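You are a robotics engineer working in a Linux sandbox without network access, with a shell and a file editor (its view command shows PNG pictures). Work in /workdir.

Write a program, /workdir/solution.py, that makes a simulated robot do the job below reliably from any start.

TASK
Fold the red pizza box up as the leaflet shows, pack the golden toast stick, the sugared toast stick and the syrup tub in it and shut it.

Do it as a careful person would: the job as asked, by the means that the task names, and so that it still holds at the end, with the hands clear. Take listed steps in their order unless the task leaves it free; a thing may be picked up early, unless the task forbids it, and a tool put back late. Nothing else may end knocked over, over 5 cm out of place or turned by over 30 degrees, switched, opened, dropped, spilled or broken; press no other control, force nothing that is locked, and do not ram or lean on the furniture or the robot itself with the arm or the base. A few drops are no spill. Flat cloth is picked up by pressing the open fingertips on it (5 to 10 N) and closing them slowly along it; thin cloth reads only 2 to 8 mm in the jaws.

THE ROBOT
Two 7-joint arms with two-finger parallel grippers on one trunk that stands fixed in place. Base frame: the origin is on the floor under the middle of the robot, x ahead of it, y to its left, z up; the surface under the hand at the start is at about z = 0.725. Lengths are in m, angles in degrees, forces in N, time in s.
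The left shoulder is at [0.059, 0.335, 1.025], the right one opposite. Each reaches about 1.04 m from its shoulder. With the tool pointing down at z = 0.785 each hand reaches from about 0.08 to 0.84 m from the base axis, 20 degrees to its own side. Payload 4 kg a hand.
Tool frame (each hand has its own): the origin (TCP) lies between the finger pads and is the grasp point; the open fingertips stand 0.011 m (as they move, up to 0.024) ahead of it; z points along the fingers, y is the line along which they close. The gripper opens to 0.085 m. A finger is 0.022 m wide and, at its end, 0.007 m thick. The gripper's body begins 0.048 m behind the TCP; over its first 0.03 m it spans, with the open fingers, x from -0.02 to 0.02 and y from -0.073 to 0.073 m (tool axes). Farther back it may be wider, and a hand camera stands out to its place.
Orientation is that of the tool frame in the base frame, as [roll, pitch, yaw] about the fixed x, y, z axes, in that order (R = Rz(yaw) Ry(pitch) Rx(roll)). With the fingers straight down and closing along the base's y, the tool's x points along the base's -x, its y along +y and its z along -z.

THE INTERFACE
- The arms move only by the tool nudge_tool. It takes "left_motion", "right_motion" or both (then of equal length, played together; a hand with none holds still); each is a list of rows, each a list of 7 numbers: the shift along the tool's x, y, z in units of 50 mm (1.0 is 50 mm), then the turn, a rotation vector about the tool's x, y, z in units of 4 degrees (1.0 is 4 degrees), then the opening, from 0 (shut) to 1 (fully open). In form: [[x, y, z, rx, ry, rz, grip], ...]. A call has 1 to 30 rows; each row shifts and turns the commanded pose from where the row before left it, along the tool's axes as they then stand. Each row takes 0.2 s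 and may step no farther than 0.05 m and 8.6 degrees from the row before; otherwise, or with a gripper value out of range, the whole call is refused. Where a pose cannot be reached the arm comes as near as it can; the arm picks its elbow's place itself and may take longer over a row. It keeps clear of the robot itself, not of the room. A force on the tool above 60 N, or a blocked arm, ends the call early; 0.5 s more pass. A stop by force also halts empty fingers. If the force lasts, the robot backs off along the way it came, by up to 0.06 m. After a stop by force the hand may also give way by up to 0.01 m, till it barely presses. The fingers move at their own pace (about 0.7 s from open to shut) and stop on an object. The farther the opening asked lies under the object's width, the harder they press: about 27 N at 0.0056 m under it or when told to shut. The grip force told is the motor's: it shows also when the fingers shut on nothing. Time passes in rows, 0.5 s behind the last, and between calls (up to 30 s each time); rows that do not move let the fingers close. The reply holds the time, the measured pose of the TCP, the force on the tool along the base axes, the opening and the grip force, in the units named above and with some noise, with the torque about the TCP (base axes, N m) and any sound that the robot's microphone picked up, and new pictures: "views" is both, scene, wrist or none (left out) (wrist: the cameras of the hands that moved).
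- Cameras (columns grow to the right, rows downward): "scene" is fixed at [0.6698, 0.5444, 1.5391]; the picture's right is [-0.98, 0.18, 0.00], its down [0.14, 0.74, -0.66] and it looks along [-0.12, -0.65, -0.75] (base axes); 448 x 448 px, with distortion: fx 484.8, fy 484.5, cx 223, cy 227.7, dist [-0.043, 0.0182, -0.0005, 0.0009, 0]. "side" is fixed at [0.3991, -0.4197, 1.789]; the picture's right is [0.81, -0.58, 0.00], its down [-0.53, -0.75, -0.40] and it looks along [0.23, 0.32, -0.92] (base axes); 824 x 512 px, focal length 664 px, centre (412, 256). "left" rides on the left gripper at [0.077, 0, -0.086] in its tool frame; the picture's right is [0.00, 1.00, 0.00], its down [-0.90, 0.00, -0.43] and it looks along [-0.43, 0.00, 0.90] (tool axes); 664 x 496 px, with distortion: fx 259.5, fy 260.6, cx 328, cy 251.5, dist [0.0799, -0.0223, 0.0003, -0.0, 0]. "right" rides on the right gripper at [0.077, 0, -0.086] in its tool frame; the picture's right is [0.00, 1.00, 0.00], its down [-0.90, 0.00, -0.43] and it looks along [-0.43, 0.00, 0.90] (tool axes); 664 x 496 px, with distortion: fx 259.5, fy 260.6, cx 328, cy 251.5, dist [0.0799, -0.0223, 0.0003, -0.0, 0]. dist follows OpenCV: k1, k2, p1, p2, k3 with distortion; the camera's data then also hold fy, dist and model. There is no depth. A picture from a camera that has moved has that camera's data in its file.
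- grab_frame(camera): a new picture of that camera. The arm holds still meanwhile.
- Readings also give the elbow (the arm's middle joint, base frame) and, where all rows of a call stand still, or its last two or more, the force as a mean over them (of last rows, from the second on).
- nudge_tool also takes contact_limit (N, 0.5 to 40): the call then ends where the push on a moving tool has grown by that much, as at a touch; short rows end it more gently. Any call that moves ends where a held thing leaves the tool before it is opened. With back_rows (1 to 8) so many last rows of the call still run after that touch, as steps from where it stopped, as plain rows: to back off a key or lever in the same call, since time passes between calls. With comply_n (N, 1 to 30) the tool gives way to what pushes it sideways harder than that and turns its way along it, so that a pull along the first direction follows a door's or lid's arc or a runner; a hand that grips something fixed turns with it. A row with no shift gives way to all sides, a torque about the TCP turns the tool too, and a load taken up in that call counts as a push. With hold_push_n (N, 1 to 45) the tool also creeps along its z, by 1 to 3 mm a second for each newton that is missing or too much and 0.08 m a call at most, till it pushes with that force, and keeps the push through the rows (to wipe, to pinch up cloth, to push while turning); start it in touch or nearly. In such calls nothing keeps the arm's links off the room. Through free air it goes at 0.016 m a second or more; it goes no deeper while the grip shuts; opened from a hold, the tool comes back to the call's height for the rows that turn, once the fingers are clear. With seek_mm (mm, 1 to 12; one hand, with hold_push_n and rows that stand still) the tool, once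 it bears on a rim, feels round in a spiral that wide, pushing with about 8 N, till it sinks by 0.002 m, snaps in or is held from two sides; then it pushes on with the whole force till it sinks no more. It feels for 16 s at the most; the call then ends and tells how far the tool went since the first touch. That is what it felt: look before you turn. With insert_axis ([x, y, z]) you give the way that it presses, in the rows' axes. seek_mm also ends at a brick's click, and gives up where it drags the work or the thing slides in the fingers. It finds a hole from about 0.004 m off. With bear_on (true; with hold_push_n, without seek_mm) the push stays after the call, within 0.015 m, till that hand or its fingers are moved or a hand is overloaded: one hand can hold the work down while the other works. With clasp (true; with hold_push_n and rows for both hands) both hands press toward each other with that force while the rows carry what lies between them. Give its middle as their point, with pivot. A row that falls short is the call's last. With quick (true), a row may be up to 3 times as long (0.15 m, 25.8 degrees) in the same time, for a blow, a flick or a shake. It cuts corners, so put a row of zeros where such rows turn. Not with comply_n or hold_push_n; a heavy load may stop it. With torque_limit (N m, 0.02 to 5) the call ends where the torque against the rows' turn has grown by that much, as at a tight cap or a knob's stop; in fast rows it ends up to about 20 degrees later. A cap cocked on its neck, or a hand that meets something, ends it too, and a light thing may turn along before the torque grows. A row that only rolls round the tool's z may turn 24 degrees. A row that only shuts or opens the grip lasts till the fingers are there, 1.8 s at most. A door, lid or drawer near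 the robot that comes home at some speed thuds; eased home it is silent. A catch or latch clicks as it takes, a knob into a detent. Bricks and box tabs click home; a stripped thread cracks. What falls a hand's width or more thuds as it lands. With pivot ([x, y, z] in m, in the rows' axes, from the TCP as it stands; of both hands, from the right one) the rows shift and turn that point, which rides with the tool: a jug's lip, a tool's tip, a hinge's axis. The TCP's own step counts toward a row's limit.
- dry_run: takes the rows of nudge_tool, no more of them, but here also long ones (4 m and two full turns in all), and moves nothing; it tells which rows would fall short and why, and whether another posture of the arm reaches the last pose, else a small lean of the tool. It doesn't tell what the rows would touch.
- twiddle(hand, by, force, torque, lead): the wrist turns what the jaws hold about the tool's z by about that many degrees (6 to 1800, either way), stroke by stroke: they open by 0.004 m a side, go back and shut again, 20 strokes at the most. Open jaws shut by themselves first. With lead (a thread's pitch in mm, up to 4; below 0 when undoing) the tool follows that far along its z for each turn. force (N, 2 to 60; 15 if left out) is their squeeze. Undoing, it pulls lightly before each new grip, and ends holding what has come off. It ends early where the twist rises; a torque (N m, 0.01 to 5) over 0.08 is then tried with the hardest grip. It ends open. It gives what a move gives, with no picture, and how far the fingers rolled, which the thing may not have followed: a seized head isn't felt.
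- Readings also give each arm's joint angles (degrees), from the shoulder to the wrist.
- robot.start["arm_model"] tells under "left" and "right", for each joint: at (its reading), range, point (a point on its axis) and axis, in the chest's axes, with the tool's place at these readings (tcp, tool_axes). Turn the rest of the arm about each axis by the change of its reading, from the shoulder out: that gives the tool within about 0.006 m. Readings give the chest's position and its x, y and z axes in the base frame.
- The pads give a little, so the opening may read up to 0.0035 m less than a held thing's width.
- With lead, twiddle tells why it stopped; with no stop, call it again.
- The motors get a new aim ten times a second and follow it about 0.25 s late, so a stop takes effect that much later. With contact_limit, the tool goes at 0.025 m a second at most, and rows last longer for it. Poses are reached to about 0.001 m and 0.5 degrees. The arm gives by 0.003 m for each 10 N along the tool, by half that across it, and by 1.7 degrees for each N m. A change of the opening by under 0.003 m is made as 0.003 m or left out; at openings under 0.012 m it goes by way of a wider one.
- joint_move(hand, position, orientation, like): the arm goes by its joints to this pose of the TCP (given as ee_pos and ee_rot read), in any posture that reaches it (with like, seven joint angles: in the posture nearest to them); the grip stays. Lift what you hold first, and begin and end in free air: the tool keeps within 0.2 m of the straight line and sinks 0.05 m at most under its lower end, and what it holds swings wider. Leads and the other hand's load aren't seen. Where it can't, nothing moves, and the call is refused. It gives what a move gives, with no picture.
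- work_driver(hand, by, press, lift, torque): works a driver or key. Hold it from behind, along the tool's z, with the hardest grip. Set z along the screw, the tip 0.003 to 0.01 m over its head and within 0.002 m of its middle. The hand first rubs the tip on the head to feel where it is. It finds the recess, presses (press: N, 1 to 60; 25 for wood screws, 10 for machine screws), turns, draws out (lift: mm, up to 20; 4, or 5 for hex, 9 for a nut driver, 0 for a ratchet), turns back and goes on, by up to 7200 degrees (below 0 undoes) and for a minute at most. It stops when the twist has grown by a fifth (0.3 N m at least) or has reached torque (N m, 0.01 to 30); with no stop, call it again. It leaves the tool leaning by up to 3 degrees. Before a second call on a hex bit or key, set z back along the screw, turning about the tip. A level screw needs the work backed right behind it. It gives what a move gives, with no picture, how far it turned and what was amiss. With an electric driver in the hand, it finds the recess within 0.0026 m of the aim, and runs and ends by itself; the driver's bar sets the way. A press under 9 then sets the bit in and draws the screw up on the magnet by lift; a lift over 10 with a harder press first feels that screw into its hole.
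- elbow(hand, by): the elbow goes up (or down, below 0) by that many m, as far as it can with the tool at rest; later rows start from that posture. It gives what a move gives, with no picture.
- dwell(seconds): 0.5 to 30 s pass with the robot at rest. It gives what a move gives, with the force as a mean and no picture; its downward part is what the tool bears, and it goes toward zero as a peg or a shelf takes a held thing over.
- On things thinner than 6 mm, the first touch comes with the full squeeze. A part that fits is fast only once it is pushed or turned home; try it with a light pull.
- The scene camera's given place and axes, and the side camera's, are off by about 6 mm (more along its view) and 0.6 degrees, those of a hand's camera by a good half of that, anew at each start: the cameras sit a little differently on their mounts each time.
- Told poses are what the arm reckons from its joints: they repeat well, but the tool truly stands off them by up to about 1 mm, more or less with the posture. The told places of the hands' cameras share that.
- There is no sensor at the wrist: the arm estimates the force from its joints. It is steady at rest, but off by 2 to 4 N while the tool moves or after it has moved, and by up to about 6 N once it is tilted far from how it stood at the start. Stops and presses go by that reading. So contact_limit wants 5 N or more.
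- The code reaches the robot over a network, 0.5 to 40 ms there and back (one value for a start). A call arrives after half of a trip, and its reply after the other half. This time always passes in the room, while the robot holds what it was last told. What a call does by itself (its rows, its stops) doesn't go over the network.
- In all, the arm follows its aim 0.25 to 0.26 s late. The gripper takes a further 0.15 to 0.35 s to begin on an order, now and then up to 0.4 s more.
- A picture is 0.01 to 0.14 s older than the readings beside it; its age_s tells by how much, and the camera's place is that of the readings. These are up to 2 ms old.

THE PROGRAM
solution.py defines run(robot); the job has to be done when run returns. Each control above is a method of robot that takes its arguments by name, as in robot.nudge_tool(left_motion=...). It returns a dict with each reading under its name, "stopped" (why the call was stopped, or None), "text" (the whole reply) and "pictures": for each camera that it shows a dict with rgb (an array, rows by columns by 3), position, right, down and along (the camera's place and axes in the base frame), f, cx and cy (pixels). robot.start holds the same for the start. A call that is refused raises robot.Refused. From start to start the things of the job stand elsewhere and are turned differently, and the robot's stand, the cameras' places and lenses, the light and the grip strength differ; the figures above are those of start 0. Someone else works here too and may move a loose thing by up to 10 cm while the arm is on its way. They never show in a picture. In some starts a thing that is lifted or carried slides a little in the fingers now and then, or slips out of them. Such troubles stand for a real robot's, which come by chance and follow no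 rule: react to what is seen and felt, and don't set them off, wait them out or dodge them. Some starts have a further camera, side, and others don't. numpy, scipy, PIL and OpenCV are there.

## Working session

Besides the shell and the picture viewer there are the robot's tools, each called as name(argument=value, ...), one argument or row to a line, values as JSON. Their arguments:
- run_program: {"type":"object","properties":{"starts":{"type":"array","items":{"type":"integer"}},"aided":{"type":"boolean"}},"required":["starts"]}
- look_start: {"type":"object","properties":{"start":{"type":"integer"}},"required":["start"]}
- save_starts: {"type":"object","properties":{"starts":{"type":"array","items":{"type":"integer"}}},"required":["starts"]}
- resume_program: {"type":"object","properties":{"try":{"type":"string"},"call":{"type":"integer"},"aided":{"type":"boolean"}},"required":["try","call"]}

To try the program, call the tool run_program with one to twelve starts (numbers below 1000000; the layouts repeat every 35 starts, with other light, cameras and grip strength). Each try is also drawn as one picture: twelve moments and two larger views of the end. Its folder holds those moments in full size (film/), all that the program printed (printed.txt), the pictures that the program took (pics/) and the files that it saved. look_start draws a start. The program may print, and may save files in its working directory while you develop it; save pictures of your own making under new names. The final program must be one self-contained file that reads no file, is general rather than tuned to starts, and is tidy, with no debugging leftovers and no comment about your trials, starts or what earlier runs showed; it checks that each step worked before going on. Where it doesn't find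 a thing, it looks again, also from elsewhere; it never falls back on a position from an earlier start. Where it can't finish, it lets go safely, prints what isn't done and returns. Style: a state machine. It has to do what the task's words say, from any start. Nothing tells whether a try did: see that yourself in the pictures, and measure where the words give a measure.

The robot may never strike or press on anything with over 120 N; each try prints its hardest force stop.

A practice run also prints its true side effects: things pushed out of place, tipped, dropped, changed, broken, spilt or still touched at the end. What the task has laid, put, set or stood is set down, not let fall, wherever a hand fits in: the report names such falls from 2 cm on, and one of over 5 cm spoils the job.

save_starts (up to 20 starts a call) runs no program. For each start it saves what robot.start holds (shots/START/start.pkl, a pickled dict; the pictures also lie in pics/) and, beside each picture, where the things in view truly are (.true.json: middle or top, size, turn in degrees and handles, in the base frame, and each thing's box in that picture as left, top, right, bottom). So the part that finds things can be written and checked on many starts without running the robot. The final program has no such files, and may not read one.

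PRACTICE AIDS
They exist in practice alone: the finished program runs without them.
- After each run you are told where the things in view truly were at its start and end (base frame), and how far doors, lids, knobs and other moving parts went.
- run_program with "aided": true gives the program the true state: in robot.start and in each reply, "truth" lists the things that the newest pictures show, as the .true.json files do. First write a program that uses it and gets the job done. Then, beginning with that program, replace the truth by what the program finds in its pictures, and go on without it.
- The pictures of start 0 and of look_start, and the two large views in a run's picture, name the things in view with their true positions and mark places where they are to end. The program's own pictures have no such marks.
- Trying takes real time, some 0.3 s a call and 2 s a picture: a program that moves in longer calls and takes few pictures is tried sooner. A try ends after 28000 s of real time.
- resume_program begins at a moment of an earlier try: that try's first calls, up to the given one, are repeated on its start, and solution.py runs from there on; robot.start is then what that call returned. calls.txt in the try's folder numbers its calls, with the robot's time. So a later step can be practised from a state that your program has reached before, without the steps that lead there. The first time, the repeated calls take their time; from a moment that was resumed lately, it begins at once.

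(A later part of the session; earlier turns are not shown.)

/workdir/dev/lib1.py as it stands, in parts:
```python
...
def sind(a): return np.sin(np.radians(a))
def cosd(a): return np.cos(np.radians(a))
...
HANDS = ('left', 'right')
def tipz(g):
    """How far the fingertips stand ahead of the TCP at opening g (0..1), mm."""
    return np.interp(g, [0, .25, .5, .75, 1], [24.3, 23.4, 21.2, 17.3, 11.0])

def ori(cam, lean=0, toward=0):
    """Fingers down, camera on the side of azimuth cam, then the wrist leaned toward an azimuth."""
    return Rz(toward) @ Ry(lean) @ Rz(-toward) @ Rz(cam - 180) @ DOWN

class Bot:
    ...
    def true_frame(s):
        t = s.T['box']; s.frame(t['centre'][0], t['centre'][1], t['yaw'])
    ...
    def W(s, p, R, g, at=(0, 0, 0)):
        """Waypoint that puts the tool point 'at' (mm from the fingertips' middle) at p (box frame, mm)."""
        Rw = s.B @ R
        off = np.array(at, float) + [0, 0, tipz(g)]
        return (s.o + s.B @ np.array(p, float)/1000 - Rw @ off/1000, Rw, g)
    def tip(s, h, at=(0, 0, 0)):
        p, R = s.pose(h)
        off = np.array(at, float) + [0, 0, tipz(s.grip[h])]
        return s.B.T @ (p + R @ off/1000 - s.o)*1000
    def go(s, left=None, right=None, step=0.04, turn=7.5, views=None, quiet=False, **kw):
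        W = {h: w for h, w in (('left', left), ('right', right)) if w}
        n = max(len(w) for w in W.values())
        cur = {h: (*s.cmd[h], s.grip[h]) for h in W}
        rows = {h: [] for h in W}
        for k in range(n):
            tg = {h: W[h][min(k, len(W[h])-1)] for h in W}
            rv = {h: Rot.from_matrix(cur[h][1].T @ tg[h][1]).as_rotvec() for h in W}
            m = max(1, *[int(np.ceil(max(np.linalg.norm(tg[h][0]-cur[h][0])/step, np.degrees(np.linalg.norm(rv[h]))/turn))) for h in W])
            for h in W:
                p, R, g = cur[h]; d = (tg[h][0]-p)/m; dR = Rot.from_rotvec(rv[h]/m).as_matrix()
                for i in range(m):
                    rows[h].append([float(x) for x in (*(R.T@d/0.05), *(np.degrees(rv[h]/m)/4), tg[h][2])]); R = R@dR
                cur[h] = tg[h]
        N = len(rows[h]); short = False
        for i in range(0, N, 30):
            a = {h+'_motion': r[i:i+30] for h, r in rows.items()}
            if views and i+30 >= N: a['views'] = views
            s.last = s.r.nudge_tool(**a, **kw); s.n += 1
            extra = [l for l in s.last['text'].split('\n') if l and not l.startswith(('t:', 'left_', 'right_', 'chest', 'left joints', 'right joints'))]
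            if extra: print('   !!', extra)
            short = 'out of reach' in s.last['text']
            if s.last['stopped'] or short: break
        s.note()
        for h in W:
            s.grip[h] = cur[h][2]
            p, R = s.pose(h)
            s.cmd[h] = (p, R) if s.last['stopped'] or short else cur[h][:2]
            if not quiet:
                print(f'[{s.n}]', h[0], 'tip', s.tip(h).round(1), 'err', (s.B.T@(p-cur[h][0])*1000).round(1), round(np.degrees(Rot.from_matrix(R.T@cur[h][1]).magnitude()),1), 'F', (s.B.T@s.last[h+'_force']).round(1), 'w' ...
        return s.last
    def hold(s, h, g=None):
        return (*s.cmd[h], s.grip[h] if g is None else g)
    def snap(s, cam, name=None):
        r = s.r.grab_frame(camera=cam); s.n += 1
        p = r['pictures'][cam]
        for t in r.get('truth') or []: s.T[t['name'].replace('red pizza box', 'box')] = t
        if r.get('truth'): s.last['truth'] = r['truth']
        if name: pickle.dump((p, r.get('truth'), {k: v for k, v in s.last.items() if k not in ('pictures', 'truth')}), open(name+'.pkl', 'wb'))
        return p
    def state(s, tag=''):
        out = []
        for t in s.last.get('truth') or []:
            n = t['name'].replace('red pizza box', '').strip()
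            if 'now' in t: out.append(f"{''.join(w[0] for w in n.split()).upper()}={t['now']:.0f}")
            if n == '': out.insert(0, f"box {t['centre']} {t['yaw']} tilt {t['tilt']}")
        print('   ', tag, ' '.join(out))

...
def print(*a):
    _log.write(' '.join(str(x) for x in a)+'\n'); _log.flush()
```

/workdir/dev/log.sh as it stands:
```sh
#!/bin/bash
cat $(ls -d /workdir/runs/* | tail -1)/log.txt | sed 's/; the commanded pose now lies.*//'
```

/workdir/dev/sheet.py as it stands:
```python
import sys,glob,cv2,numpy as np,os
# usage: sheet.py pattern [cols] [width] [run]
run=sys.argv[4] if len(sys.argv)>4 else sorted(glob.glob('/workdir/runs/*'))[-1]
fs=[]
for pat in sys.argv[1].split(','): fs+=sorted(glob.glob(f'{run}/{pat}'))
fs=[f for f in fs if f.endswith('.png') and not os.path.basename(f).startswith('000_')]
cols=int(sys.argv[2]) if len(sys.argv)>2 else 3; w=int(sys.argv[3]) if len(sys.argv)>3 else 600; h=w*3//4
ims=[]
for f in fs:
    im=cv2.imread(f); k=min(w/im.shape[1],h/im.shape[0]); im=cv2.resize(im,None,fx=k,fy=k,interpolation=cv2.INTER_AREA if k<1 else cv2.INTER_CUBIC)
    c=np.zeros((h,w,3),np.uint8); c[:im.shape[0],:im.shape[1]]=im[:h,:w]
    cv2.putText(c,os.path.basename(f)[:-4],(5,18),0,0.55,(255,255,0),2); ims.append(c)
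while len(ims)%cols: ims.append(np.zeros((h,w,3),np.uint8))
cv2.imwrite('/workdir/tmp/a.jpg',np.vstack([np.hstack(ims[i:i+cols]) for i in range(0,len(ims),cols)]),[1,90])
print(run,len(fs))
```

```bash
cd /workdir; dev/log.sh | grep -v "stopped in"; python3 dev/sheet.py 'pics/*left*' 2 800
```

```text
[1] r tip [ -0.3  -0.7 150. ] err [-0.2 -0.7  0. ] 0.4 F [-0.4  0.7  0.6] w 0.0 q [-41, 35, -40, 96, 25, 59, 83]
vertical 0 z -0.3 f 0.7 then z -0.3 f 6.9 0.0
vertical 0.25 z 0.5 f 0.5 then z 0.5 f 5.9 0.0207
vertical 0.5 z 0.9 f 0.7 then z 0.8 f 6.5 0.0431
vertical 0.75 z 0.8 f 1.1 then z 0.6 f 5.8 0.0644
vertical 1 z 0.1 f 1.7 then z -0.1 f 6.4 0.0851
lean y 10 0 z 0.37 f 1.0 then z 0.27 f 7.1 0.0
lean y 20 0 z 0.94 f -0.6 then z 0.77 f 5.7 0.0
lean y 35 0 z 2.22 f 0.5 then z 2.17 f 5.8 0.0
   !! ['right hand out of reach, approached as far as the arm can: row 3 (row 3: joint 4 at its end (1 is at the shoulder); short by 0.002 m and 4.0 degrees)']
   !! ['the right upper arm leant on something, up to 32 N', 'hardest press of base, trunk or arm so far: 67 N', 'stops so far: 1']
lean y 50 0 z 25.43 f 1.4 then z 22.63 f 1.2 0.0
   !! ['hardest press of base, trunk or arm so far: 67 N', 'stops so far: 2']
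   !! ['hardest press of base, trunk or arm so far: 67 N', 'stops so far: 2']
lean x 10 0 z 1.67 f -0.1 then z 1.57 f 6.2 0.0
   !! ['hardest press of base, trunk or arm so far: 67 N', 'stops so far: 2']
   !! ['hardest press of base, trunk or arm so far: 67 N', 'stops so far: 2']
   !! ['hardest press of base, trunk or arm so far: 67 N', 'stops so far: 2']
lean x 20 0 z 3.37 f -0.7 then z 3.27 f 5.4 0.0
   !! ['hardest press of base, trunk or arm so far: 67 N', 'stops so far: 2']
   !! ['hardest press of base, trunk or arm so far: 67 N', 'stops so far: 2']
   !! ['hardest press of base, trunk or arm so far: 67 N', 'stops so far: 2']
lean x 35 0 z 6.07 f 0.6 then z 6.09 f 7.1 0.0
   !! ['hardest press of base, trunk or arm so far: 67 N', 'stops so far: 2']
   !! ['hardest press of base, trunk or arm so far: 67 N', 'stops so far: 2']
   !! ['hardest press of base, trunk or arm so far: 67 N', 'stops so far: 2']
lean x 50 0 z 8.18 f 1.4 then z 8.11 f 7.6 0.0
   !! ['hardest press of base, trunk or arm so far: 67 N', 'stops so far: 2']
   !! ['left hand out of reach, approached as far as the arm can: row 13 (row 13: joint 7 at its end (1 is at the shoulder); short by 0.003 m and 5.0 degrees)', 'hardest press of base, trunk or arm so far: 67 N', 'stops so far: 2']
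[54] l tip [  0.8 162.6 263. ] err [-0.7 11.5  4.7] 19.4 F [-1.1  0.   1.2] w 0.0851 q [-19, 113, -167, 109, 88, 114, 176]
[54] r tip [   1.2 -102.   231.1] err [  0.3 -50.9 -29. ] 13.6 F [ 0.5 -1.6 -1.2] w 0.0851 q [55, 31, 37, 85, -12, 67, 151]
   !! ['left hand out of reach, approached as far as the arm can: row 1 (row 1: joint 6, 7 at its end (1 is at the shoulder); short by 0.004 m and 6.0 degrees)', 'hardest press of base, trunk or arm so far: 67 N', 'stops so far: 2']
[56] l tip [ -0.6 161.8 262.8] err [-2.  10.8  4.4] 19.0 F [-1.1  0.7  1.1] w 0.0851 q [-16, 113, -172, 109, 89, 117, 175]
[56] r tip [  1.3 -85.6 231.7] err [ -0.1 -34.1 -28.4] 8.8 F [ 0.7 -1.2 -0.4] w 0.0 q [53, 31, 35, 82, -13, 71, 154]
   !! ['hardest press of base, trunk or arm so far: 67 N', 'stops so far: 2']
[58] l tip [-11.5 159.3 262.7] err [-12.7   8.5   4. ] 17.1 F [-1.8 -0.2 -0.5] w 0.0851 q [-15, 114, -173, 110, 88, 117, 175]
[58] r tip [  0.5 -49.8 259.9] err [ 0.5  0.2 -0.1] 0.1 F [-0.1  0.5 -0.3] w 0.0 q [60, 37, 53, 73, -29, 83, 80]
   !! ['hardest press of base, trunk or arm so far: 67 N', 'stops so far: 2']
[60] l tip [-11.5 159.4 262.7] err [-12.7   8.6   4. ] 17.1 F [-1.8 -0.2 -0.5] w 0.0851 q [-15, 114, -173, 110, 88, 117, 175]
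[60] r tip [  0.5 -50.5 260.2] err [ 0.5 -0.5  0.2] 0.2 F [ 0.9 -0.4 -0.2] w 0.0851 q [60, 37, 52, 75, -29, 81, 80]
/workdir/runs/006_start24 4
```

View /workdir/tmp/a.jpg

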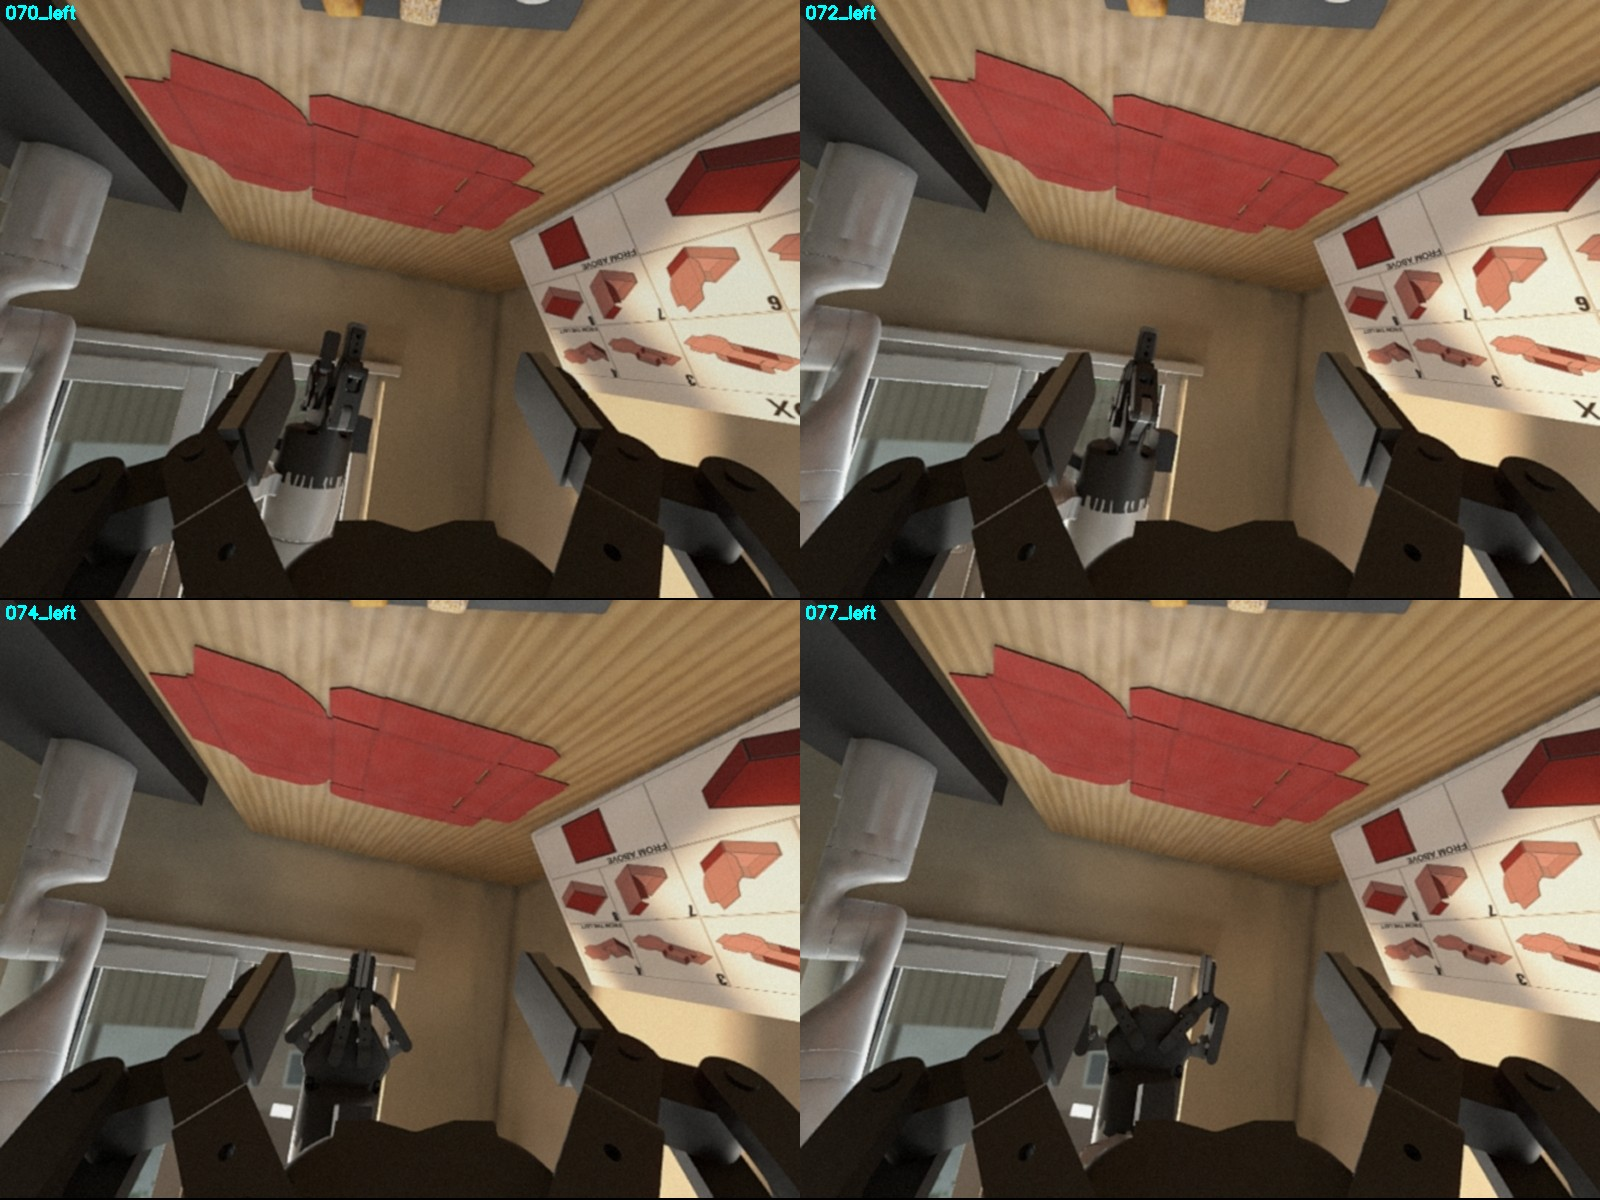

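```bash
cd /workdir; python3 - <<'E'
s=open('dev/lib1.py').read()
s=s.replace("return np.interp(g, [0, .25, .5, .75, 1], [24.3, 23.4, 21.2, 17.3, 11.0])","return 24.2 - 57 + np.sqrt(57**2 - (g*42.5 - 6)**2)")
s=s.replace("'left joints', 'right joints'))","'left joints', 'right joints', 'hardest', 'stops so'))")
open('dev/lib1.py','w').write(s)
E
cat > dev/e2.py <<'E'
def run(robot):
    b = Bot(robot); b.true_frame(); b.state()
    RL = ori(90, 20, 0); RR = ori(90, 15, 180); g = 0.35
    # tool y is box +x for cam=90 ; outer finger's inner edge:
    at = (0, -g*42.5*np.sign((RR@[0,1,0])[0]), 0)
    b.go(left=[b.W((40,0,150), RL, 0), b.W((40,0,12), RL, 0), b.W((40,0,1), RL, 0)], right=[b.W((-150,0,150), RR, g, at), b.W((-135,0,12), RR, g, at), b.W((-135,0,6), RR, g, at)])
    b.go(right=[b.W((-135,0,-5), RR, g, at)], step=0.0015, contact_limit=5)
    z0 = b.tip('right', at)[2]; print('z0', z0)
    b.snap('right')
    for x in (-133, -129, -128, -127, -126):
        b.go(right=[b.W((x,0,z0), RR, g, at)]*3, step=0.003); b.state()
    for a in (3, 10, 20, 30, 45, 60):
        r = 49.5
        b.go(right=[b.W((-76.5-r*cosd(a),0,z0+r*sind(a)), RR, g, at)]*2, step=0.004); b.state(a)
    b.snap('right'); b.state()
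    b.go(right=[b.W((-140,0,60), RR, g, at)], step=0.02); b.state('released')
    for i in range(3):
        b.last = robot.dwell(seconds=3); b.state('later')
    b.snap('right'); b.state()
E
cat dev/lib1.py dev/e2.py > solution.py
```

```text
(no output)
```

run_program(
  starts=[24],
  aided=true,
)

```text
start 24: the program ran to its end; ended at 30 s after 20 calls; force stops 0; side effects: toast box is still touched; picture: runs/007_start24/film.png
truly, at the start (base frame, m): red pizza box middle [0.56, -0.15, 0.726], turned 91.0 degrees; golden toast stick middle [0.433, 0.119, 0.743], turned -69.0 degrees; red pizza box inside top [0.558, -0.15, 0.728], turned 91.0 degrees; sugared toast stick middle [0.491, 0.137, 0.743], turned -78.0 degrees; syrup tub middle [0.553, 0.156, 0.747], turned -73.0 degrees; red pizza box left side middle [0.562, -0.253, 0.726], turned to -0.0 degrees (shut 90.0, open 0.0); purple straw middle [0.57, 0.35, 0.8], turned 0.0 degrees; red pizza box left front ear middle [0.669, -0.25, 0.726], turned to -0.0 degrees (shut 90.0, open 0.0); red pizza box left back ear middle [0.455, -0.254, 0.726], turned to 0.0 degrees (shut 90.0, open 0.0); yellow straw middle [0.62, 0.35, 0.8], turned 0.0 degrees; red pizza box front wall middle [0.667, -0.148, 0.726], turned to -0.0 degrees (shut 90.0, open 0.0); red pizza box back wall middle [0.452, -0.152, 0.726], turned to -0.0 degrees (shut 90.0, open 0.0); serving slate middle [0.495, 0.138, 0.729], turned -73.0 degrees; red pizza box wall top middle [0.696, -0.148, 0.726], turned to -0.0 degrees (shut 90.0, open 0.0); green straw middle [0.67, 0.35, 0.8], turned 0.0 degrees; red pizza box inner wall middle [0.724, -0.147, 0.726], turned to 0.0 degrees (shut 90.0, open 0.0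)
truly, at the end (base frame, m): red pizza box middle [0.559, -0.15, 0.726], turned 91.0 degrees; golden toast stick middle [0.433, 0.119, 0.743], turned -69.0 degrees; red pizza box inside top [0.558, -0.15, 0.728], turned 91.0 degrees; sugared toast stick middle [0.491, 0.137, 0.743], turned -78.0 degrees; syrup tub middle [0.553, 0.156, 0.747], turned -73.0 degrees; red pizza box right side middle [0.558, -0.047, 0.727], turned to 0.1 degrees (shut 90.0, open 0.0); red pizza box left side middle [0.561, -0.252, 0.727], turned to 0.8 degrees (shut 90.0, open 0.0); red pizza box front wall middle [0.667, -0.148, 0.726], turned to 0.0 degrees (shut 90.0, open 0.0); red pizza box right front ear middle [0.665, -0.046, 0.727], turned to -0.0 degrees (shut 90.0, open 0.0); red pizza box back wall middle [0.452, -0.151, 0.726], turned to 0.0 degrees (shut 90.0, open 0.0); red pizza box right back ear middle [0.451, -0.049, 0.727], turned to 0.0 degrees (shut 90.0, open 0.0); red pizza box left front ear middle [0.669, -0.25, 0.727], turned to 0.0 degrees (shut 90.0, open 0.0); red pizza box left back ear middle [0.454, -0.253, 0.727], turned to 0.0 degrees (shut 90.0, open 0.0); red pizza box wall top middle [0.696, -0.147, 0.727], turned to -0.0 degrees (shut 90.0, open 0.0); red pizza box inner wall middle [0.724, -0.147, 0.727], turned to -0.0 degrees (shut 90.0, open 0.0); red pizza box lid middle [0.35, -0.153, 0.726], turned to -0.0 degrees (shut 90.0, open 0.0)
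truly, parts that move: red pizza box left side turns from 90 (shut) to 0 (open) degrees: -0 at the start, -0 to 0.8 on the way, 0.8 at the end; red pizza box left front ear turns from 90 (shut) to 0 (open) degrees: -0 at the start, -0 to -0 on the way, 0 at the end; red pizza box left back ear turns from 90 (shut) to 0 (open) degrees: 0 at the start, 0 to 0 on the way, 0 at the end; red pizza box front wall turns from 90 (shut) to 0 (open) degrees: -0 at the start, -0 to -0 on the way, 0 at the end; red pizza box back wall turns from 90 (shut) to 0 (open) degrees: -0 at the start, -0 to -0 on the way, 0 at the end; red pizza box wall top turns from 90 (shut) to 0 (open) degrees: -0 at the start, -0 to -0 on the way, -0 at the end; red pizza box inner wall turns from 90 (shut) to 0 (open) degrees: 0 at the start, 0 to 0 on the way, -0 at the end; red pizza box right side turns from 90 (shut) to 0 (open) degrees: 0 at the start, 0 to 0.1 on the way, 0.1 at the end
```

```bash
cd /workdir; dev/log.sh | sed 's/ q \[.*//; s/RS=.*//' ; python3 dev/sheet.py 'pics/*right*' 3 600
```

```text
     box [0.56, -0.15, 0.726] 91.0 tilt 0 LS=-0 LFE=-0 LBE=0 FW=-0 BW=-0 WT=-0 IW=0
[1] l tip [39.6 -0.6  3.5] err [-0.4 -0.5  2.5] 0.3 F [1.  0.2 5.3] w 0.0
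[1] r tip [-119.9    0.1    8.8] err [ 0.7  0.1 -1.1] 0.1 F [-0.9 -0.4  0.4] w 0.0305
   !! ["stopped in row 7 (right hand): the force on the tool changed by as much as was asked
[2] r tip [-121.    -0.6    5.3] err [-0.3 -0.6  6.4] 0.2 F [-1.7 -0.2  0.4] w 0.0305
z0 1.4606804265463458
[4] r tip [-118.8    0.3    5.3] err [-0.2  0.4 -0. ] 0.1 F [-2.2 -0.6 -0.1] w 0.0305
     box [0.56, -0.15, 0.726] 91.0 tilt 0 LS=0 
[5] r tip [-114.6    0.3    5.3] err [ 0.   0.3 -0. ] 0.1 F [-2.2 -0.2 -0.8] w 0.0305
     box [0.56, -0.15, 0.726] 91.0 tilt 0 LS=0 
[6] r tip [-113.4    0.2    5.4] err [0.2 0.3 0.1] 0.1 F [-2.1 -0.9 -0.7] w 0.0305
     box [0.56, -0.15, 0.726] 91.0 tilt 0 LS=0 
[7] r tip [-113.    -0.2    5.1] err [-0.3 -0.2 -0.2] 0.1 F [-3.  -0.1  1.1] w 0.0305
     box [0.56, -0.15, 0.726] 91.0 tilt 0 LS=0 
[8] r tip [-111.6   -0.1    5.3] err [ 0.1 -0.  -0. ] 0.2 F [-3.5 -0.6 -0.6] w 0.0305
     box [0.56, -0.15, 0.726] 91.0 tilt 0 LS=-0 
[9] r tip [-111.2    0.4    7.4] err [ 0.3  0.4 -0.5] 0.1 F [-2.  -0.9 -1.5] w 0.0305
    3 box [0.559, -0.15, 0.726] 91.0 tilt 0 LS=1 
[10] r tip [-111.     0.1   13.4] err [-0.2  0.1 -0.5] 0.1 F [-0.3  0.  -1.2] w 0.0305
    10 box [0.559, -0.15, 0.726] 91.0 tilt 0 LS=1 
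[11] r tip [-109.     0.2   22.4] err [-0.4  0.2  0.2] 0.1 F [-0.4 -0.6 -1.6] w 0.0305
    20 box [0.559, -0.15, 0.726] 91.0 tilt 0 LS=1 
[12] r tip [-105.    -0.4   29.9] err [-0.  -0.4 -0.2] 0.1 F [-0.3  0.5 -1.8] w 0.0305
    30 box [0.559, -0.15, 0.726] 91.0 tilt 0 LS=1 
[13] r tip [-96.6   0.3  40.5] err [0.5 0.4 0.2] 0.1 F [-1.7 -0.5  0.1] w 0.0305
    45 box [0.559, -0.15, 0.726] 91.0 tilt 0 
[14] r tip [-86.9  -0.1  48.1] err [-0.1 -0.1 -0.1] 0.1 F [-1.7  0.1  0.7] w 0.0305
    60 box [0.559, -0.15, 0.726] 91.0 tilt 0 
     box [0.559, -0.15, 0.726] 91.0 tilt 0 
[16] r tip [-125.1   -0.3   64.1] err [ 0.5 -0.2  0.2] 0.1 F [-0.4  0.2 -0.1] w 0.0305
    released box [0.559, -0.15, 0.726] 91.0 tilt 0 
    later box [0.559, -0.15, 0.726] 91.0 tilt 0 
    later box [0.559, -0.15, 0.726] 91.0 tilt 0 
    later box [0.559, -0.15, 0.726] 91.0 tilt 0 
     box [0.559, -0.15, 0.726] 91.0 tilt 0 
/workdir/runs/007_start24 3
```

View /workdir/tmp/a.jpg

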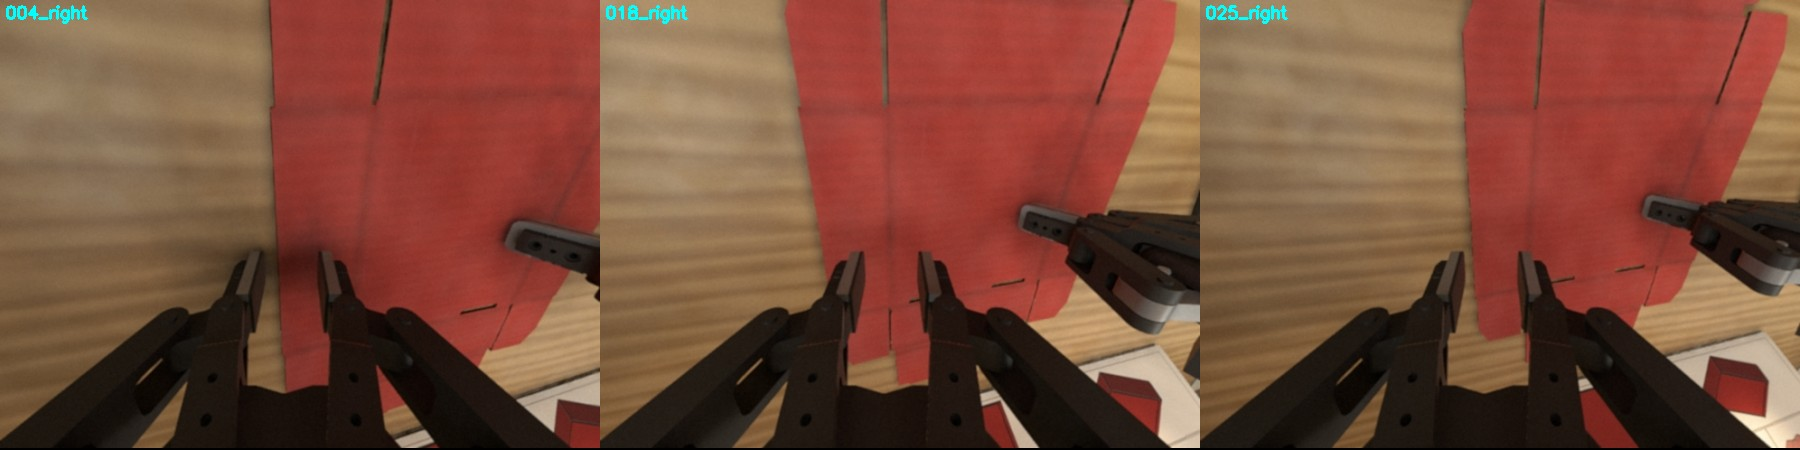

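```bash
cd /workdir; python3 - <<'E'
s=open('dev/lib1.py').read()
s=s.replace("    def state(s, tag=''):","    def state(s, tag='', only=None):")
s=s.replace("        print('   ', tag, ' '.join(out))","        if only: out = [o for o in out if o.startswith('box') or o.split('=')[0] in only.split()]\n        print('   ', tag, ' '.join(out))")
open('dev/lib1.py','w').write(s)
E
cat > dev/e2.py <<'E'
def run(robot):
    b = Bot(robot); b.true_frame(); b.state()
    RL = ori(90, 20, 0); RR = ori(90, 12, 180); g = 0.4
    at = (0, -g*42.5*np.sign((RR@[0,1,0])[0]), 0)
    b.go(left=[b.W((40,0,150), RL, 0), b.W((40,0,12), RL, 0), b.W((40,0,-3), RL, 0)], right=[b.W((-150,0,150), RR, g, at), b.W((-135,0,12), RR, g, at), b.W((-135,0,6), RR, g, at)])
    b.go(right=[b.W((-135,0,-5), RR, g, at)], step=0.0015, contact_limit=5)
    z0 = b.tip('right', at)[2]; print('z0', z0)
    b.snap('right')
    for x in (-133, -127, -126, -125, -124):
        b.go(right=[b.W((x,0,z0), RR, g, at)]*3, step=0.003); b.state(b.last['left_force'], 'LS')
    for a in (2, 5, 10, 20, 30, 45, 60):
        r = 47.5
        b.go(right=[b.W((-76.5-r*cosd(a),0,z0+r*sind(a)), RR, g, at)]*2, step=0.004); b.state(a, 'LS')
    b.snap('right'); b.state()
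    b.go(right=[b.W((-140,0,60), RR, g, at)], step=0.02); b.state('released', 'LS')
    for i in range(3):
        b.last = robot.dwell(seconds=3); b.state('later', 'LS')
    b.snap('right'); b.state()
E
cat dev/lib1.py dev/e2.py > solution.py
```

```text
(no output)
```

run_program(
  starts=[24],
  aided=true,
)

```text
start 24: the program ran to its end; ended at 32 s after 21 calls; force stops 0; side effects: toast box is still touched; picture: runs/008_start24/film.png
truly, at the start (base frame, m): red pizza box middle [0.56, -0.15, 0.726], turned 91.0 degrees; golden toast stick middle [0.433, 0.119, 0.743], turned -69.0 degrees; red pizza box inside top [0.558, -0.15, 0.728], turned 91.0 degrees; sugared toast stick middle [0.491, 0.137, 0.743], turned -78.0 degrees; syrup tub middle [0.553, 0.156, 0.747], turned -73.0 degrees; red pizza box left side middle [0.562, -0.253, 0.726], turned to -0.0 degrees (shut 90.0, open 0.0); purple straw middle [0.57, 0.35, 0.8], turned 0.0 degrees; red pizza box left front ear middle [0.669, -0.25, 0.726], turned to -0.0 degrees (shut 90.0, open 0.0); red pizza box left back ear middle [0.455, -0.254, 0.726], turned to 0.0 degrees (shut 90.0, open 0.0); yellow straw middle [0.62, 0.35, 0.8], turned 0.0 degrees; red pizza box front wall middle [0.667, -0.148, 0.726], turned to -0.0 degrees (shut 90.0, open 0.0); red pizza box back wall middle [0.452, -0.152, 0.726], turned to -0.0 degrees (shut 90.0, open 0.0); serving slate middle [0.495, 0.138, 0.729], turned -73.0 degrees; red pizza box wall top middle [0.696, -0.148, 0.726], turned to -0.0 degrees (shut 90.0, open 0.0); green straw middle [0.67, 0.35, 0.8], turned 0.0 degrees; red pizza box inner wall middle [0.724, -0.147, 0.726], turned to 0.0 degrees (shut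 90.0, open 0.0)
truly, at the end (base frame, m): red pizza box middle [0.56, -0.147, 0.726], turned 91.0 degrees; golden toast stick middle [0.433, 0.119, 0.743], turned -69.0 degrees; red pizza box inside top [0.558, -0.147, 0.728], turned 91.0 degrees; sugared toast stick middle [0.491, 0.137, 0.743], turned -78.0 degrees; syrup tub middle [0.553, 0.156, 0.747], turned -73.0 degrees; red pizza box right side middle [0.558, -0.045, 0.727], turned to 0.7 degrees (shut 90.0, open 0.0); red pizza box left side middle [0.562, -0.25, 0.727], turned to 1.1 degrees (shut 90.0, open 0.0); red pizza box front wall middle [0.667, -0.145, 0.727], turned to 0.0 degrees (shut 90.0, open 0.0); red pizza box back wall middle [0.453, -0.15, 0.727], turned to 0.1 degrees (shut 90.0, open 0.0); red pizza box right front ear middle [0.666, -0.043, 0.727], turned to 0.0 degrees (shut 90.0, open 0.0); red pizza box right back ear middle [0.451, -0.048, 0.727], turned to 0.0 degrees (shut 90.0, open 0.0); red pizza box left back ear middle [0.455, -0.251, 0.727], turned to 0.0 degrees (shut 90.0, open 0.0); red pizza box left front ear middle [0.67, -0.247, 0.727], turned to -0.0 degrees (shut 90.0, open 0.0); red pizza box wall top middle [0.696, -0.145, 0.727], turned to -0.0 degrees (shut 90.0, open 0.0); red pizza box inner wall middle [0.725, -0.144, 0.727], turned to -0.0 degrees (shut 90.0, open 0.0); red pizza box lid middle [0.351, -0.151, 0.727], turned to -0.1 degrees (shut 90.0, open 0.0)
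truly, parts that move: red pizza box left side turns from 90 (shut) to 0 (open) degrees: -0 at the start, -0 to 2.2 on the way, 1.1 at the end; red pizza box left front ear turns from 90 (shut) to 0 (open) degrees: -0 at the start, -0 to -0 on the way, -0 at the end; red pizza box left back ear turns from 90 (shut) to 0 (open) degrees: 0 at the start, 0 to 0 on the way, 0 at the end; red pizza box front wall turns from 90 (shut) to 0 (open) degrees: -0 at the start, -0 to -0 on the way, 0 at the end; red pizza box back wall turns from 90 (shut) to 0 (open) degrees: -0 at the start, -0 to 0.2 on the way, 0.1 at the end; red pizza box wall top turns from 90 (shut) to 0 (open) degrees: -0 at the start, -0 to -0 on the way, -0 at the end; red pizza box inner wall turns from 90 (shut) to 0 (open) degrees: 0 at the start, 0 to 0 on the way, -0 at the end; red pizza box right side turns from 90 (shut) to 0 (open) degrees: 0 at the start, 0 to 0.7 on the way, 0.7 at the end
```

```bash
cd /workdir; dev/log.sh | sed 's/ q \[.*//' ; python3 dev/sheet.py 'pics/*right*' 3 600
```

```text
     box [0.56, -0.15, 0.726] 91.0 tilt 0 LS=-0 LFE=-0 LBE=0 FW=-0 BW=-0 WT=-0 IW=0
[1] l tip [39.1 -1.2  3.1] err [-0.8 -1.1  6.1] 0.4 F [ 2.   1.8 10.2] w 0.0
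[1] r tip [-118.1   -0.8    9.5] err [ 0.2 -0.8 -0.1] 0.0 F [-1.1  0.   0.2] w 0.0344
   !! ["stopped in row 7 (right hand): the force on the tool changed by as much as was asked
[2] r tip [-119.1   -0.6    4.7] err [-0.6 -0.6  6.1] 0.1 F [-1.3  0.   0.1] w 0.0344
z0 1.163058524713989
[4] r tip [-116.1   -0.1    4.5] err [ 0.4 -0.1 -0.2] 0.2 F [-1.8  0.   0.4] w 0.0344
    [-0.7, 0.2, 2.1] box [0.56, -0.151, 0.726] 91.0 tilt 0 LS=0
[5] r tip [-110.8   -0.1    4.5] err [-0.4 -0.1 -0.2] 0.2 F [-3.  -0.7 -0.2] w 0.0347
    [-0.6, 0.4, 2.1] box [0.56, -0.151, 0.726] 91.0 tilt 0 LS=-0
[6] r tip [-110.     0.4    4.8] err [-0.5  0.4  0.1] 0.2 F [-4.4 -0.4 -0.5] w 0.0347
    [-0.6, 1.4, 2.2] box [0.56, -0.15, 0.726] 91.0 tilt 0 LS=0
[7] r tip [-108.4    0.7    4.9] err [-0.   0.7  0.2] 0.1 F [-4.5 -0.9 -0.2] w 0.0347
    [-0.5, 1.3, 2.0] box [0.56, -0.149, 0.726] 91.0 tilt 0 LS=0
[8] r tip [-107.1    0.1    5. ] err [0.4 0.2 0.3] 0.2 F [-4.  -1.4 -0.3] w 0.0347
    [-0.6, 1.5, 2.1] box [0.56, -0.147, 0.726] 91.0 tilt 0 LS=0
[9] r tip [-106.9    0.4    5.8] err [ 0.4  0.4 -0.6] 0.1 F [-2.4 -0.9 -1. ] w 0.0347
    2 box [0.56, -0.147, 0.727] 91.0 tilt 0 LS=1
[10] r tip [-107.    -0.2    8.7] err [ 0.3 -0.2 -0.2] 0.2 F [-3.  -0.3 -1. ] w 0.0347
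    5 box [0.56, -0.147, 0.727] 91.0 tilt 1 LS=2
[11] r tip [-106.1    0.3   13.5] err [0.5 0.3 0.5] 0.1 F [-0.8 -1.4 -0.9] w 0.0344
    10 box [0.56, -0.147, 0.726] 91.0 tilt 0 LS=1
[12] r tip [-104.1    0.4   21. ] err [0.4 0.4 0. ] 0.2 F [-0.2  0.  -1.6] w 0.0344
    20 box [0.56, -0.147, 0.726] 91.0 tilt 0 LS=1
[13] r tip [-100.2    0.2   28.2] err [ 0.8  0.2 -0.3] 0.2 F [-1.2 -0.4 -0.5] w 0.0344
    30 box [0.56, -0.147, 0.726] 91.0 tilt 0 LS=1
[14] r tip [-91.8   0.   38.3] err [ 1.7  0.1 -0. ] 0.1 F [-1.1 -0.6  0.2] w 0.0344
    45 box [0.56, -0.147, 0.726] 91.0 tilt 0 LS=1
[15] r tip [-82.6  -0.   46.2] err [1.  0.  0.3] 0.2 F [-1.2 -0.5 -0.6] w 0.0344
    60 box [0.56, -0.147, 0.726] 91.0 tilt 0 LS=1
     box [0.56, -0.147, 0.726] 91.0 tilt 0 RS=1 LS=1 FW=0 BW=0 RFE=0 RBE=0 LBE=0 LFE=-0 WT=-0 IW=-0 L=-0
[17] r tip [-122.5    0.3   64.4] err [0.9 0.3 0.8] 0.1 F [ 0.6  0.1 -1.1] w 0.0344
    released box [0.56, -0.147, 0.726] 91.0 tilt 0 LS=1
    later box [0.56, -0.147, 0.726] 91.0 tilt 0 LS=1
    later box [0.56, -0.147, 0.726] 91.0 tilt 0 LS=1
    later box [0.56, -0.147, 0.726] 91.0 tilt 0 LS=1
     box [0.56, -0.147, 0.726] 91.0 tilt 0 RS=1 LS=1 FW=0 BW=0 RFE=0 RBE=0 LBE=0 LFE=-0 WT=-0 IW=-0 L=-0
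/workdir/runs/008_start24 3
```

```bash
cd /workdir; python3 - <<'E'
s=open('dev/lib1.py').read()
s=s.replace("        n = max(len(w) for w in W.values())\n","        moved = list(W)\n        for h in HANDS: W.setdefault(h, [s.hold(h)])\n        n = max(len(w) for w in W.values())\n")
s=s.replace("s.cmd[h] = (p, R) if s.last['stopped'] or short else cur[h][:2]\n            if not quiet:","s.cmd[h] = (p, R) if (s.last['stopped'] or short) and h in moved else cur[h][:2]\n            if not quiet and h in moved:")
open('dev/lib1.py','w').write(s)
E
cat > dev/e2.py <<'E'
def run(robot):
    b = Bot(robot); b.true_frame(); b.state()
    RL = ori(90, 30, 0); RR = ori(90, 12, 180); g = 0.4
    at = (0, -g*42.5*np.sign((RR@[0,1,0])[0]), 0)
    b.go(left=[b.W((0,0,150), RL, 0), b.W((0,0,12), RL, 0)], right=[b.W((-150,0,150), RR, g, at), b.W((-135,0,12), RR, g, at), b.W((-135,0,6), RR, g, at)])
    b.go(right=[b.W((-135,0,-5), RR, g, at)], step=0.0015, contact_limit=5)
    z0 = b.tip('right', at)[2]; print('z0', z0)
    b.go(left=[b.W((0,0,-6), RL, 0)], step=0.004)
    for x in (-133, -127, -126, -125):
        b.go(right=[b.W((x,0,z0), RR, g, at)]*3, step=0.003); b.state(b.last['left_force'], 'LS')
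    for a in (2, 5, 10, 15, 20, 30, 45, 60):
        r = 48.5
        b.go(right=[b.W((-76.5-r*cosd(a),0,z0+r*sind(a)), RR, g, at)]*2, step=0.004); b.state(a, 'LS')
    b.snap('right'); b.state()
    b.go(right=[b.W((-140,0,60), RR, g, at)], step=0.02); b.state('released', 'LS')
    for i in range(2):
        b.go(right=[b.hold('right')]*15, quiet=True); b.state('later', 'LS')
    b.snap('right'); b.state()
E
cat dev/lib1.py dev/e2.py > solution.py
```

```text
(no output)
```

run_program(
  starts=[24],
  aided=true,
)

```text
start 24: the program ran to its end; ended at 30 s after 20 calls; force stops 0; side effects: toast box is still touched; picture: runs/009_start24/film.png
truly, at the start (base frame, m): red pizza box middle [0.56, -0.15, 0.726], turned 91.0 degrees; golden toast stick middle [0.433, 0.119, 0.743], turned -69.0 degrees; red pizza box inside top [0.558, -0.15, 0.728], turned 91.0 degrees; sugared toast stick middle [0.491, 0.137, 0.743], turned -78.0 degrees; syrup tub middle [0.553, 0.156, 0.747], turned -73.0 degrees; red pizza box left side middle [0.562, -0.253, 0.726], turned to -0.0 degrees (shut 90.0, open 0.0); purple straw middle [0.57, 0.35, 0.8], turned 0.0 degrees; red pizza box left front ear middle [0.669, -0.25, 0.726], turned to -0.0 degrees (shut 90.0, open 0.0); red pizza box left back ear middle [0.455, -0.254, 0.726], turned to 0.0 degrees (shut 90.0, open 0.0); yellow straw middle [0.62, 0.35, 0.8], turned 0.0 degrees; red pizza box front wall middle [0.667, -0.148, 0.726], turned to -0.0 degrees (shut 90.0, open 0.0); red pizza box back wall middle [0.452, -0.152, 0.726], turned to -0.0 degrees (shut 90.0, open 0.0); serving slate middle [0.495, 0.138, 0.729], turned -73.0 degrees; red pizza box wall top middle [0.696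, -0.148, 0.726], turned to -0.0 degrees (shut 90.0, open 0.0); green straw middle [0.67, 0.35, 0.8], turned 0.0 degrees; red pizza box inner wall middle [0.724, -0.147, 0.726], turned to 0.0 degrees (shut 90.0, open 0.0)
truly, at the end (base frame, m): red pizza box middle [0.56, -0.151, 0.726], turned 91.0 degrees; golden toast stick middle [0.433, 0.119, 0.743], turned -69.0 degrees; red pizza box inside top [0.558, -0.151, 0.728], turned 91.0 degrees; sugared toast stick middle [0.491, 0.137, 0.743], turned -78.0 degrees; syrup tub middle [0.553, 0.156, 0.747], turned -73.0 degrees; red pizza box left side middle [0.562, -0.253, 0.726], turned to 0.0 degrees (shut 90.0, open 0.0); red pizza box right side middle [0.558, -0.049, 0.726], turned to 0.0 degrees (shut 90.0, open 0.0); red pizza box front wall middle [0.667, -0.149, 0.726], turned to 0.0 degrees (shut 90.0, open 0.0); red pizza box back wall middle [0.453, -0.153, 0.726], turned to 0.0 degrees (shut 90.0, open 0.0); red pizza box wall top middle [0.696, -0.148, 0.727], turned to -0.0 degrees (shut 90.0, open 0.0); red pizza box left back ear middle [0.455, -0.255, 0.727], turned to 0.0 degrees (shut 90.0, open 0.0); red pizza box left front ear middle [0.67, -0.251, 0.727], turned to 0.0 degrees (shut 90.0, open 0.0); red pizza box right front ear middle [0.666, -0.047, 0.727], turned to -0.0 degrees (shut 90.0, open 0.0); red pizza box right back ear middle [0.452, -0.051, 0.726], turned to 0.0 degrees (shut 90.0, open 0.0); red pizza box inner wall middle [0.725, -0.148, 0.727], turned to -0.0 degrees (shut 90.0, open 0.0); red pizza box lid middle [0.351, -0.155, 0.726], turned to -0.0 degrees (shut 90.0, open 0.0)
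truly, parts that move: red pizza box left side turns from 90 (shut) to 0 (open) degrees: -0 at the start, -0 to 0.4 on the way, 0 at the end; red pizza box left front ear turns from 90 (shut) to 0 (open) degrees: -0 at the start, -0 to -0 on the way, 0 at the end; red pizza box left back ear turns from 90 (shut) to 0 (open) degrees: 0 at the start, 0 to 0 on the way, 0 at the end; red pizza box front wall turns from 90 (shut) to 0 (open) degrees: -0 at the start, -0 to -0 on the way, 0 at the end; red pizza box back wall turns from 90 (shut) to 0 (open) degrees: -0 at the start, -0 to -0 on the way, 0 at the end; red pizza box wall top turns from 90 (shut) to 0 (open) degrees: -0 at the start, -0 to -0 on the way, -0 at the end; red pizza box inner wall turns from 90 (shut) to 0 (open) degrees: 0 at the start, 0 to 0 on the way, -0 at the end; red pizza box right side turns from 90 (shut) to 0 (open) degrees: -0 at the start, -0 to -0 on the way, 0 at the end
```

```bash
cd /workdir; dev/log.sh | sed 's/ q \[.*//' ; python3 dev/sheet.py 'pics/*right*' 3 600
```

```text
     box [0.56, -0.15, 0.726] 91.0 tilt 0 LS=-0 LFE=-0 LBE=0 FW=-0 BW=-0 WT=-0 IW=0
[1] l tip [-0.2 -0.1 11.6] err [-0.2 -0.1 -0.4] 0.1 F [ 0.4 -0.   0.7] w 0.0
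[1] r tip [-118.3    0.     9.4] err [ 0.1 -0.1 -0.2] 0.2 F [-1.5  0.4 -0.1] w 0.0344
   !! ["stopped in row 7 (right hand): the force on the tool changed by as much as was asked
[2] r tip [-118.5    0.1    4.7] err [-0.1  0.1  6.1] 0.2 F [-1.4  1.   0.5] w 0.0344
z0 1.1425485813554292
[3] l tip [-0.9 -0.9  3.4] err [-0.8 -0.8  9.3] 0.5 F [ 5.   4.8 15.1] w 0.0
[4] r tip [-116.     0.1    5.1] err [0.4 0.1 0.4] 0.1 F [-1.8  0.8 -0.1] w 0.0344
    [-4.8, 4.9, 15.3] box [0.56, -0.151, 0.726] 91.0 tilt 0 LS=0
[5] r tip [-110.7   -0.5    5.4] err [-0.2 -0.4  0.7] 0.3 F [-3.6 -0.6 -0.1] w 0.0347
    [-4.7, 4.8, 15.3] box [0.56, -0.151, 0.726] 91.0 tilt 0 LS=0
[6] r tip [-109.6   -0.1    5.9] err [-0.1 -0.   1.2] 0.4 F [-4.4 -0.4  3.7] w 0.0347
    [-4.5, 4.7, 15.2] box [0.56, -0.151, 0.726] 91.0 tilt 0 LS=-0
[7] r tip [-109.4   -0.1    6.1] err [-0.8 -0.   1.5] 0.5 F [-5.2 -0.2  4.1] w 0.0353
    [-4.5, 4.7, 15.2] box [0.56, -0.151, 0.726] 91.0 tilt 0 LS=-0
[8] r tip [-107.6    0.4    6.9] err [0.7 0.5 0.5] 0.2 F [-1.1  1.   2.9] w 0.0344
    2 box [0.56, -0.151, 0.726] 91.0 tilt 0 LS=-0
[9] r tip [-108.3   -0.5    8.2] err [-0.  -0.4 -0.7] 0.3 F [-1.9  0.2 -0.1] w 0.0344
    5 box [0.56, -0.151, 0.726] 91.0 tilt 0 LS=0
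[10] r tip [-107.7   -0.5   12.9] err [ 0.  -0.3 -0.2] 0.3 F [-1.2  0.  -1.2] w 0.0344
    10 box [0.56, -0.151, 0.726] 91.0 tilt 0 LS=0
[11] r tip [-106.4   -0.9   16.7] err [ 0.4 -0.8 -0.6] 0.3 F [-1.2 -0.2 -1.6] w 0.0344
    15 box [0.56, -0.151, 0.726] 91.0 tilt 0 LS=0
[12] r tip [-105.2   -0.5   20.5] err [ 0.3 -0.4 -0.8] 0.3 F [-1.3  0.6 -1.5] w 0.0344
    20 box [0.56, -0.151, 0.726] 91.0 tilt 0 LS=0
[13] r tip [-101.8   -0.5   28.1] err [ 0.2 -0.3 -0.9] 0.3 F [-1.1  0.8 -1.8] w 0.0344
    30 box [0.56, -0.151, 0.726] 91.0 tilt 0 LS=0
[14] r tip [-93.8  -0.4  38.4] err [ 0.5 -0.3 -0.6] 0.3 F [-1.3  0.5 -0.5] w 0.0344
    45 box [0.56, -0.151, 0.726] 91.0 tilt 0 LS=0
[15] r tip [-84.1   0.3  46.4] err [ 0.   0.5 -0.3] 0.3 F [-1.5 -0.3 -1.4] w 0.0344
    60 box [0.56, -0.151, 0.726] 91.0 tilt 0 LS=0
     box [0.56, -0.151, 0.726] 91.0 tilt 0 LS=0 RS=0 FW=0 BW=0 LBE=0 LFE=0 WT=-0 RFE=-0 RBE=0 IW=-0 L=-0
[17] r tip [-123.1   -0.3   63.5] err [ 0.3 -0.2 -0.1] 0.3 F [ 0.3 -0.   0.1] w 0.0344
    released box [0.56, -0.151, 0.726] 91.0 tilt 0 LS=0
    later box [0.56, -0.151, 0.726] 91.0 tilt 0 LS=0
    later box [0.56, -0.151, 0.726] 91.0 tilt 0 LS=0
     box [0.56, -0.151, 0.726] 91.0 tilt 0 LS=0 RS=0 FW=0 BW=0 WT=-0 LBE=0 LFE=0 RFE=-0 RBE=0 IW=-0 L=-0
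/workdir/runs/009_start24 2
```

```bash
cd /workdir; cat > dev/e2.py <<'E'
def run(robot):
    b = Bot(robot); b.true_frame(); b.state()
    RL = ori(90, 30, 0)
    b.go(left=[b.W((10,0,150), RL, 0), b.W((10,0,12), RL, 0)], right=[b.W((-150,0,150), ori(90), 1)])
    b.go(left=[b.W((10,0,-6), RL, 0)], step=0.004)
    b.snap('right')
    for tag, RR, g, at in (('inner4', ori(90, 5, 180), 0.7, None), ('side0', ori(0, 0, 180), 0.6, (11,0,0)), ('side3', ori(0, 3, 180), 0.6, (11,0,0))):
        print(tag); b.true_frame()
        if at is None: at = (0, -g*42.5*np.sign((RR@[0,1,0])[0]), 0)
        else: RR = ori(180, 0 if tag=='side0' else 3, 180); at = (-11,0,0)
        b.go(right=[b.W((-150,0,80), RR, g, at), b.W((-135,0,12), RR, g, at), b.W((-135,0,6), RR, g, at)], quiet=True)
        b.go(right=[b.W((-135,0,-5), RR, g, at)], step=0.0015, contact_limit=5, quiet=True)
        z0 = b.tip('right', at)[2]; print('z0', z0)
        for x in (-133, -127, -125.5):
            b.go(right=[b.W((x,0,z0-1.2), RR, g, at)]*3, step=0.003); b.state(b.last['left_force'], 'LS')
        for a in (2, 5, 10, 20, 30, 45):
            r = 49
            b.go(right=[b.W((-76.5-r*cosd(a),0,z0+r*sind(a)), RR, g, at)]*2, step=0.004); b.state(a, 'LS')
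        ok = b.T['box left side']['now'] > 20
        b.go(right=[b.W((-150,0,60), RR, g, at)], step=0.02, quiet=True); b.state('released', 'LS')
        if ok: break
    for i in range(2):
        b.go(right=[b.hold('right')]*15, quiet=True); b.state('later', 'LS')
    b.snap('right'); b.state()
E
cat dev/lib1.py dev/e2.py > solution.py
```

```text
(no output)
```

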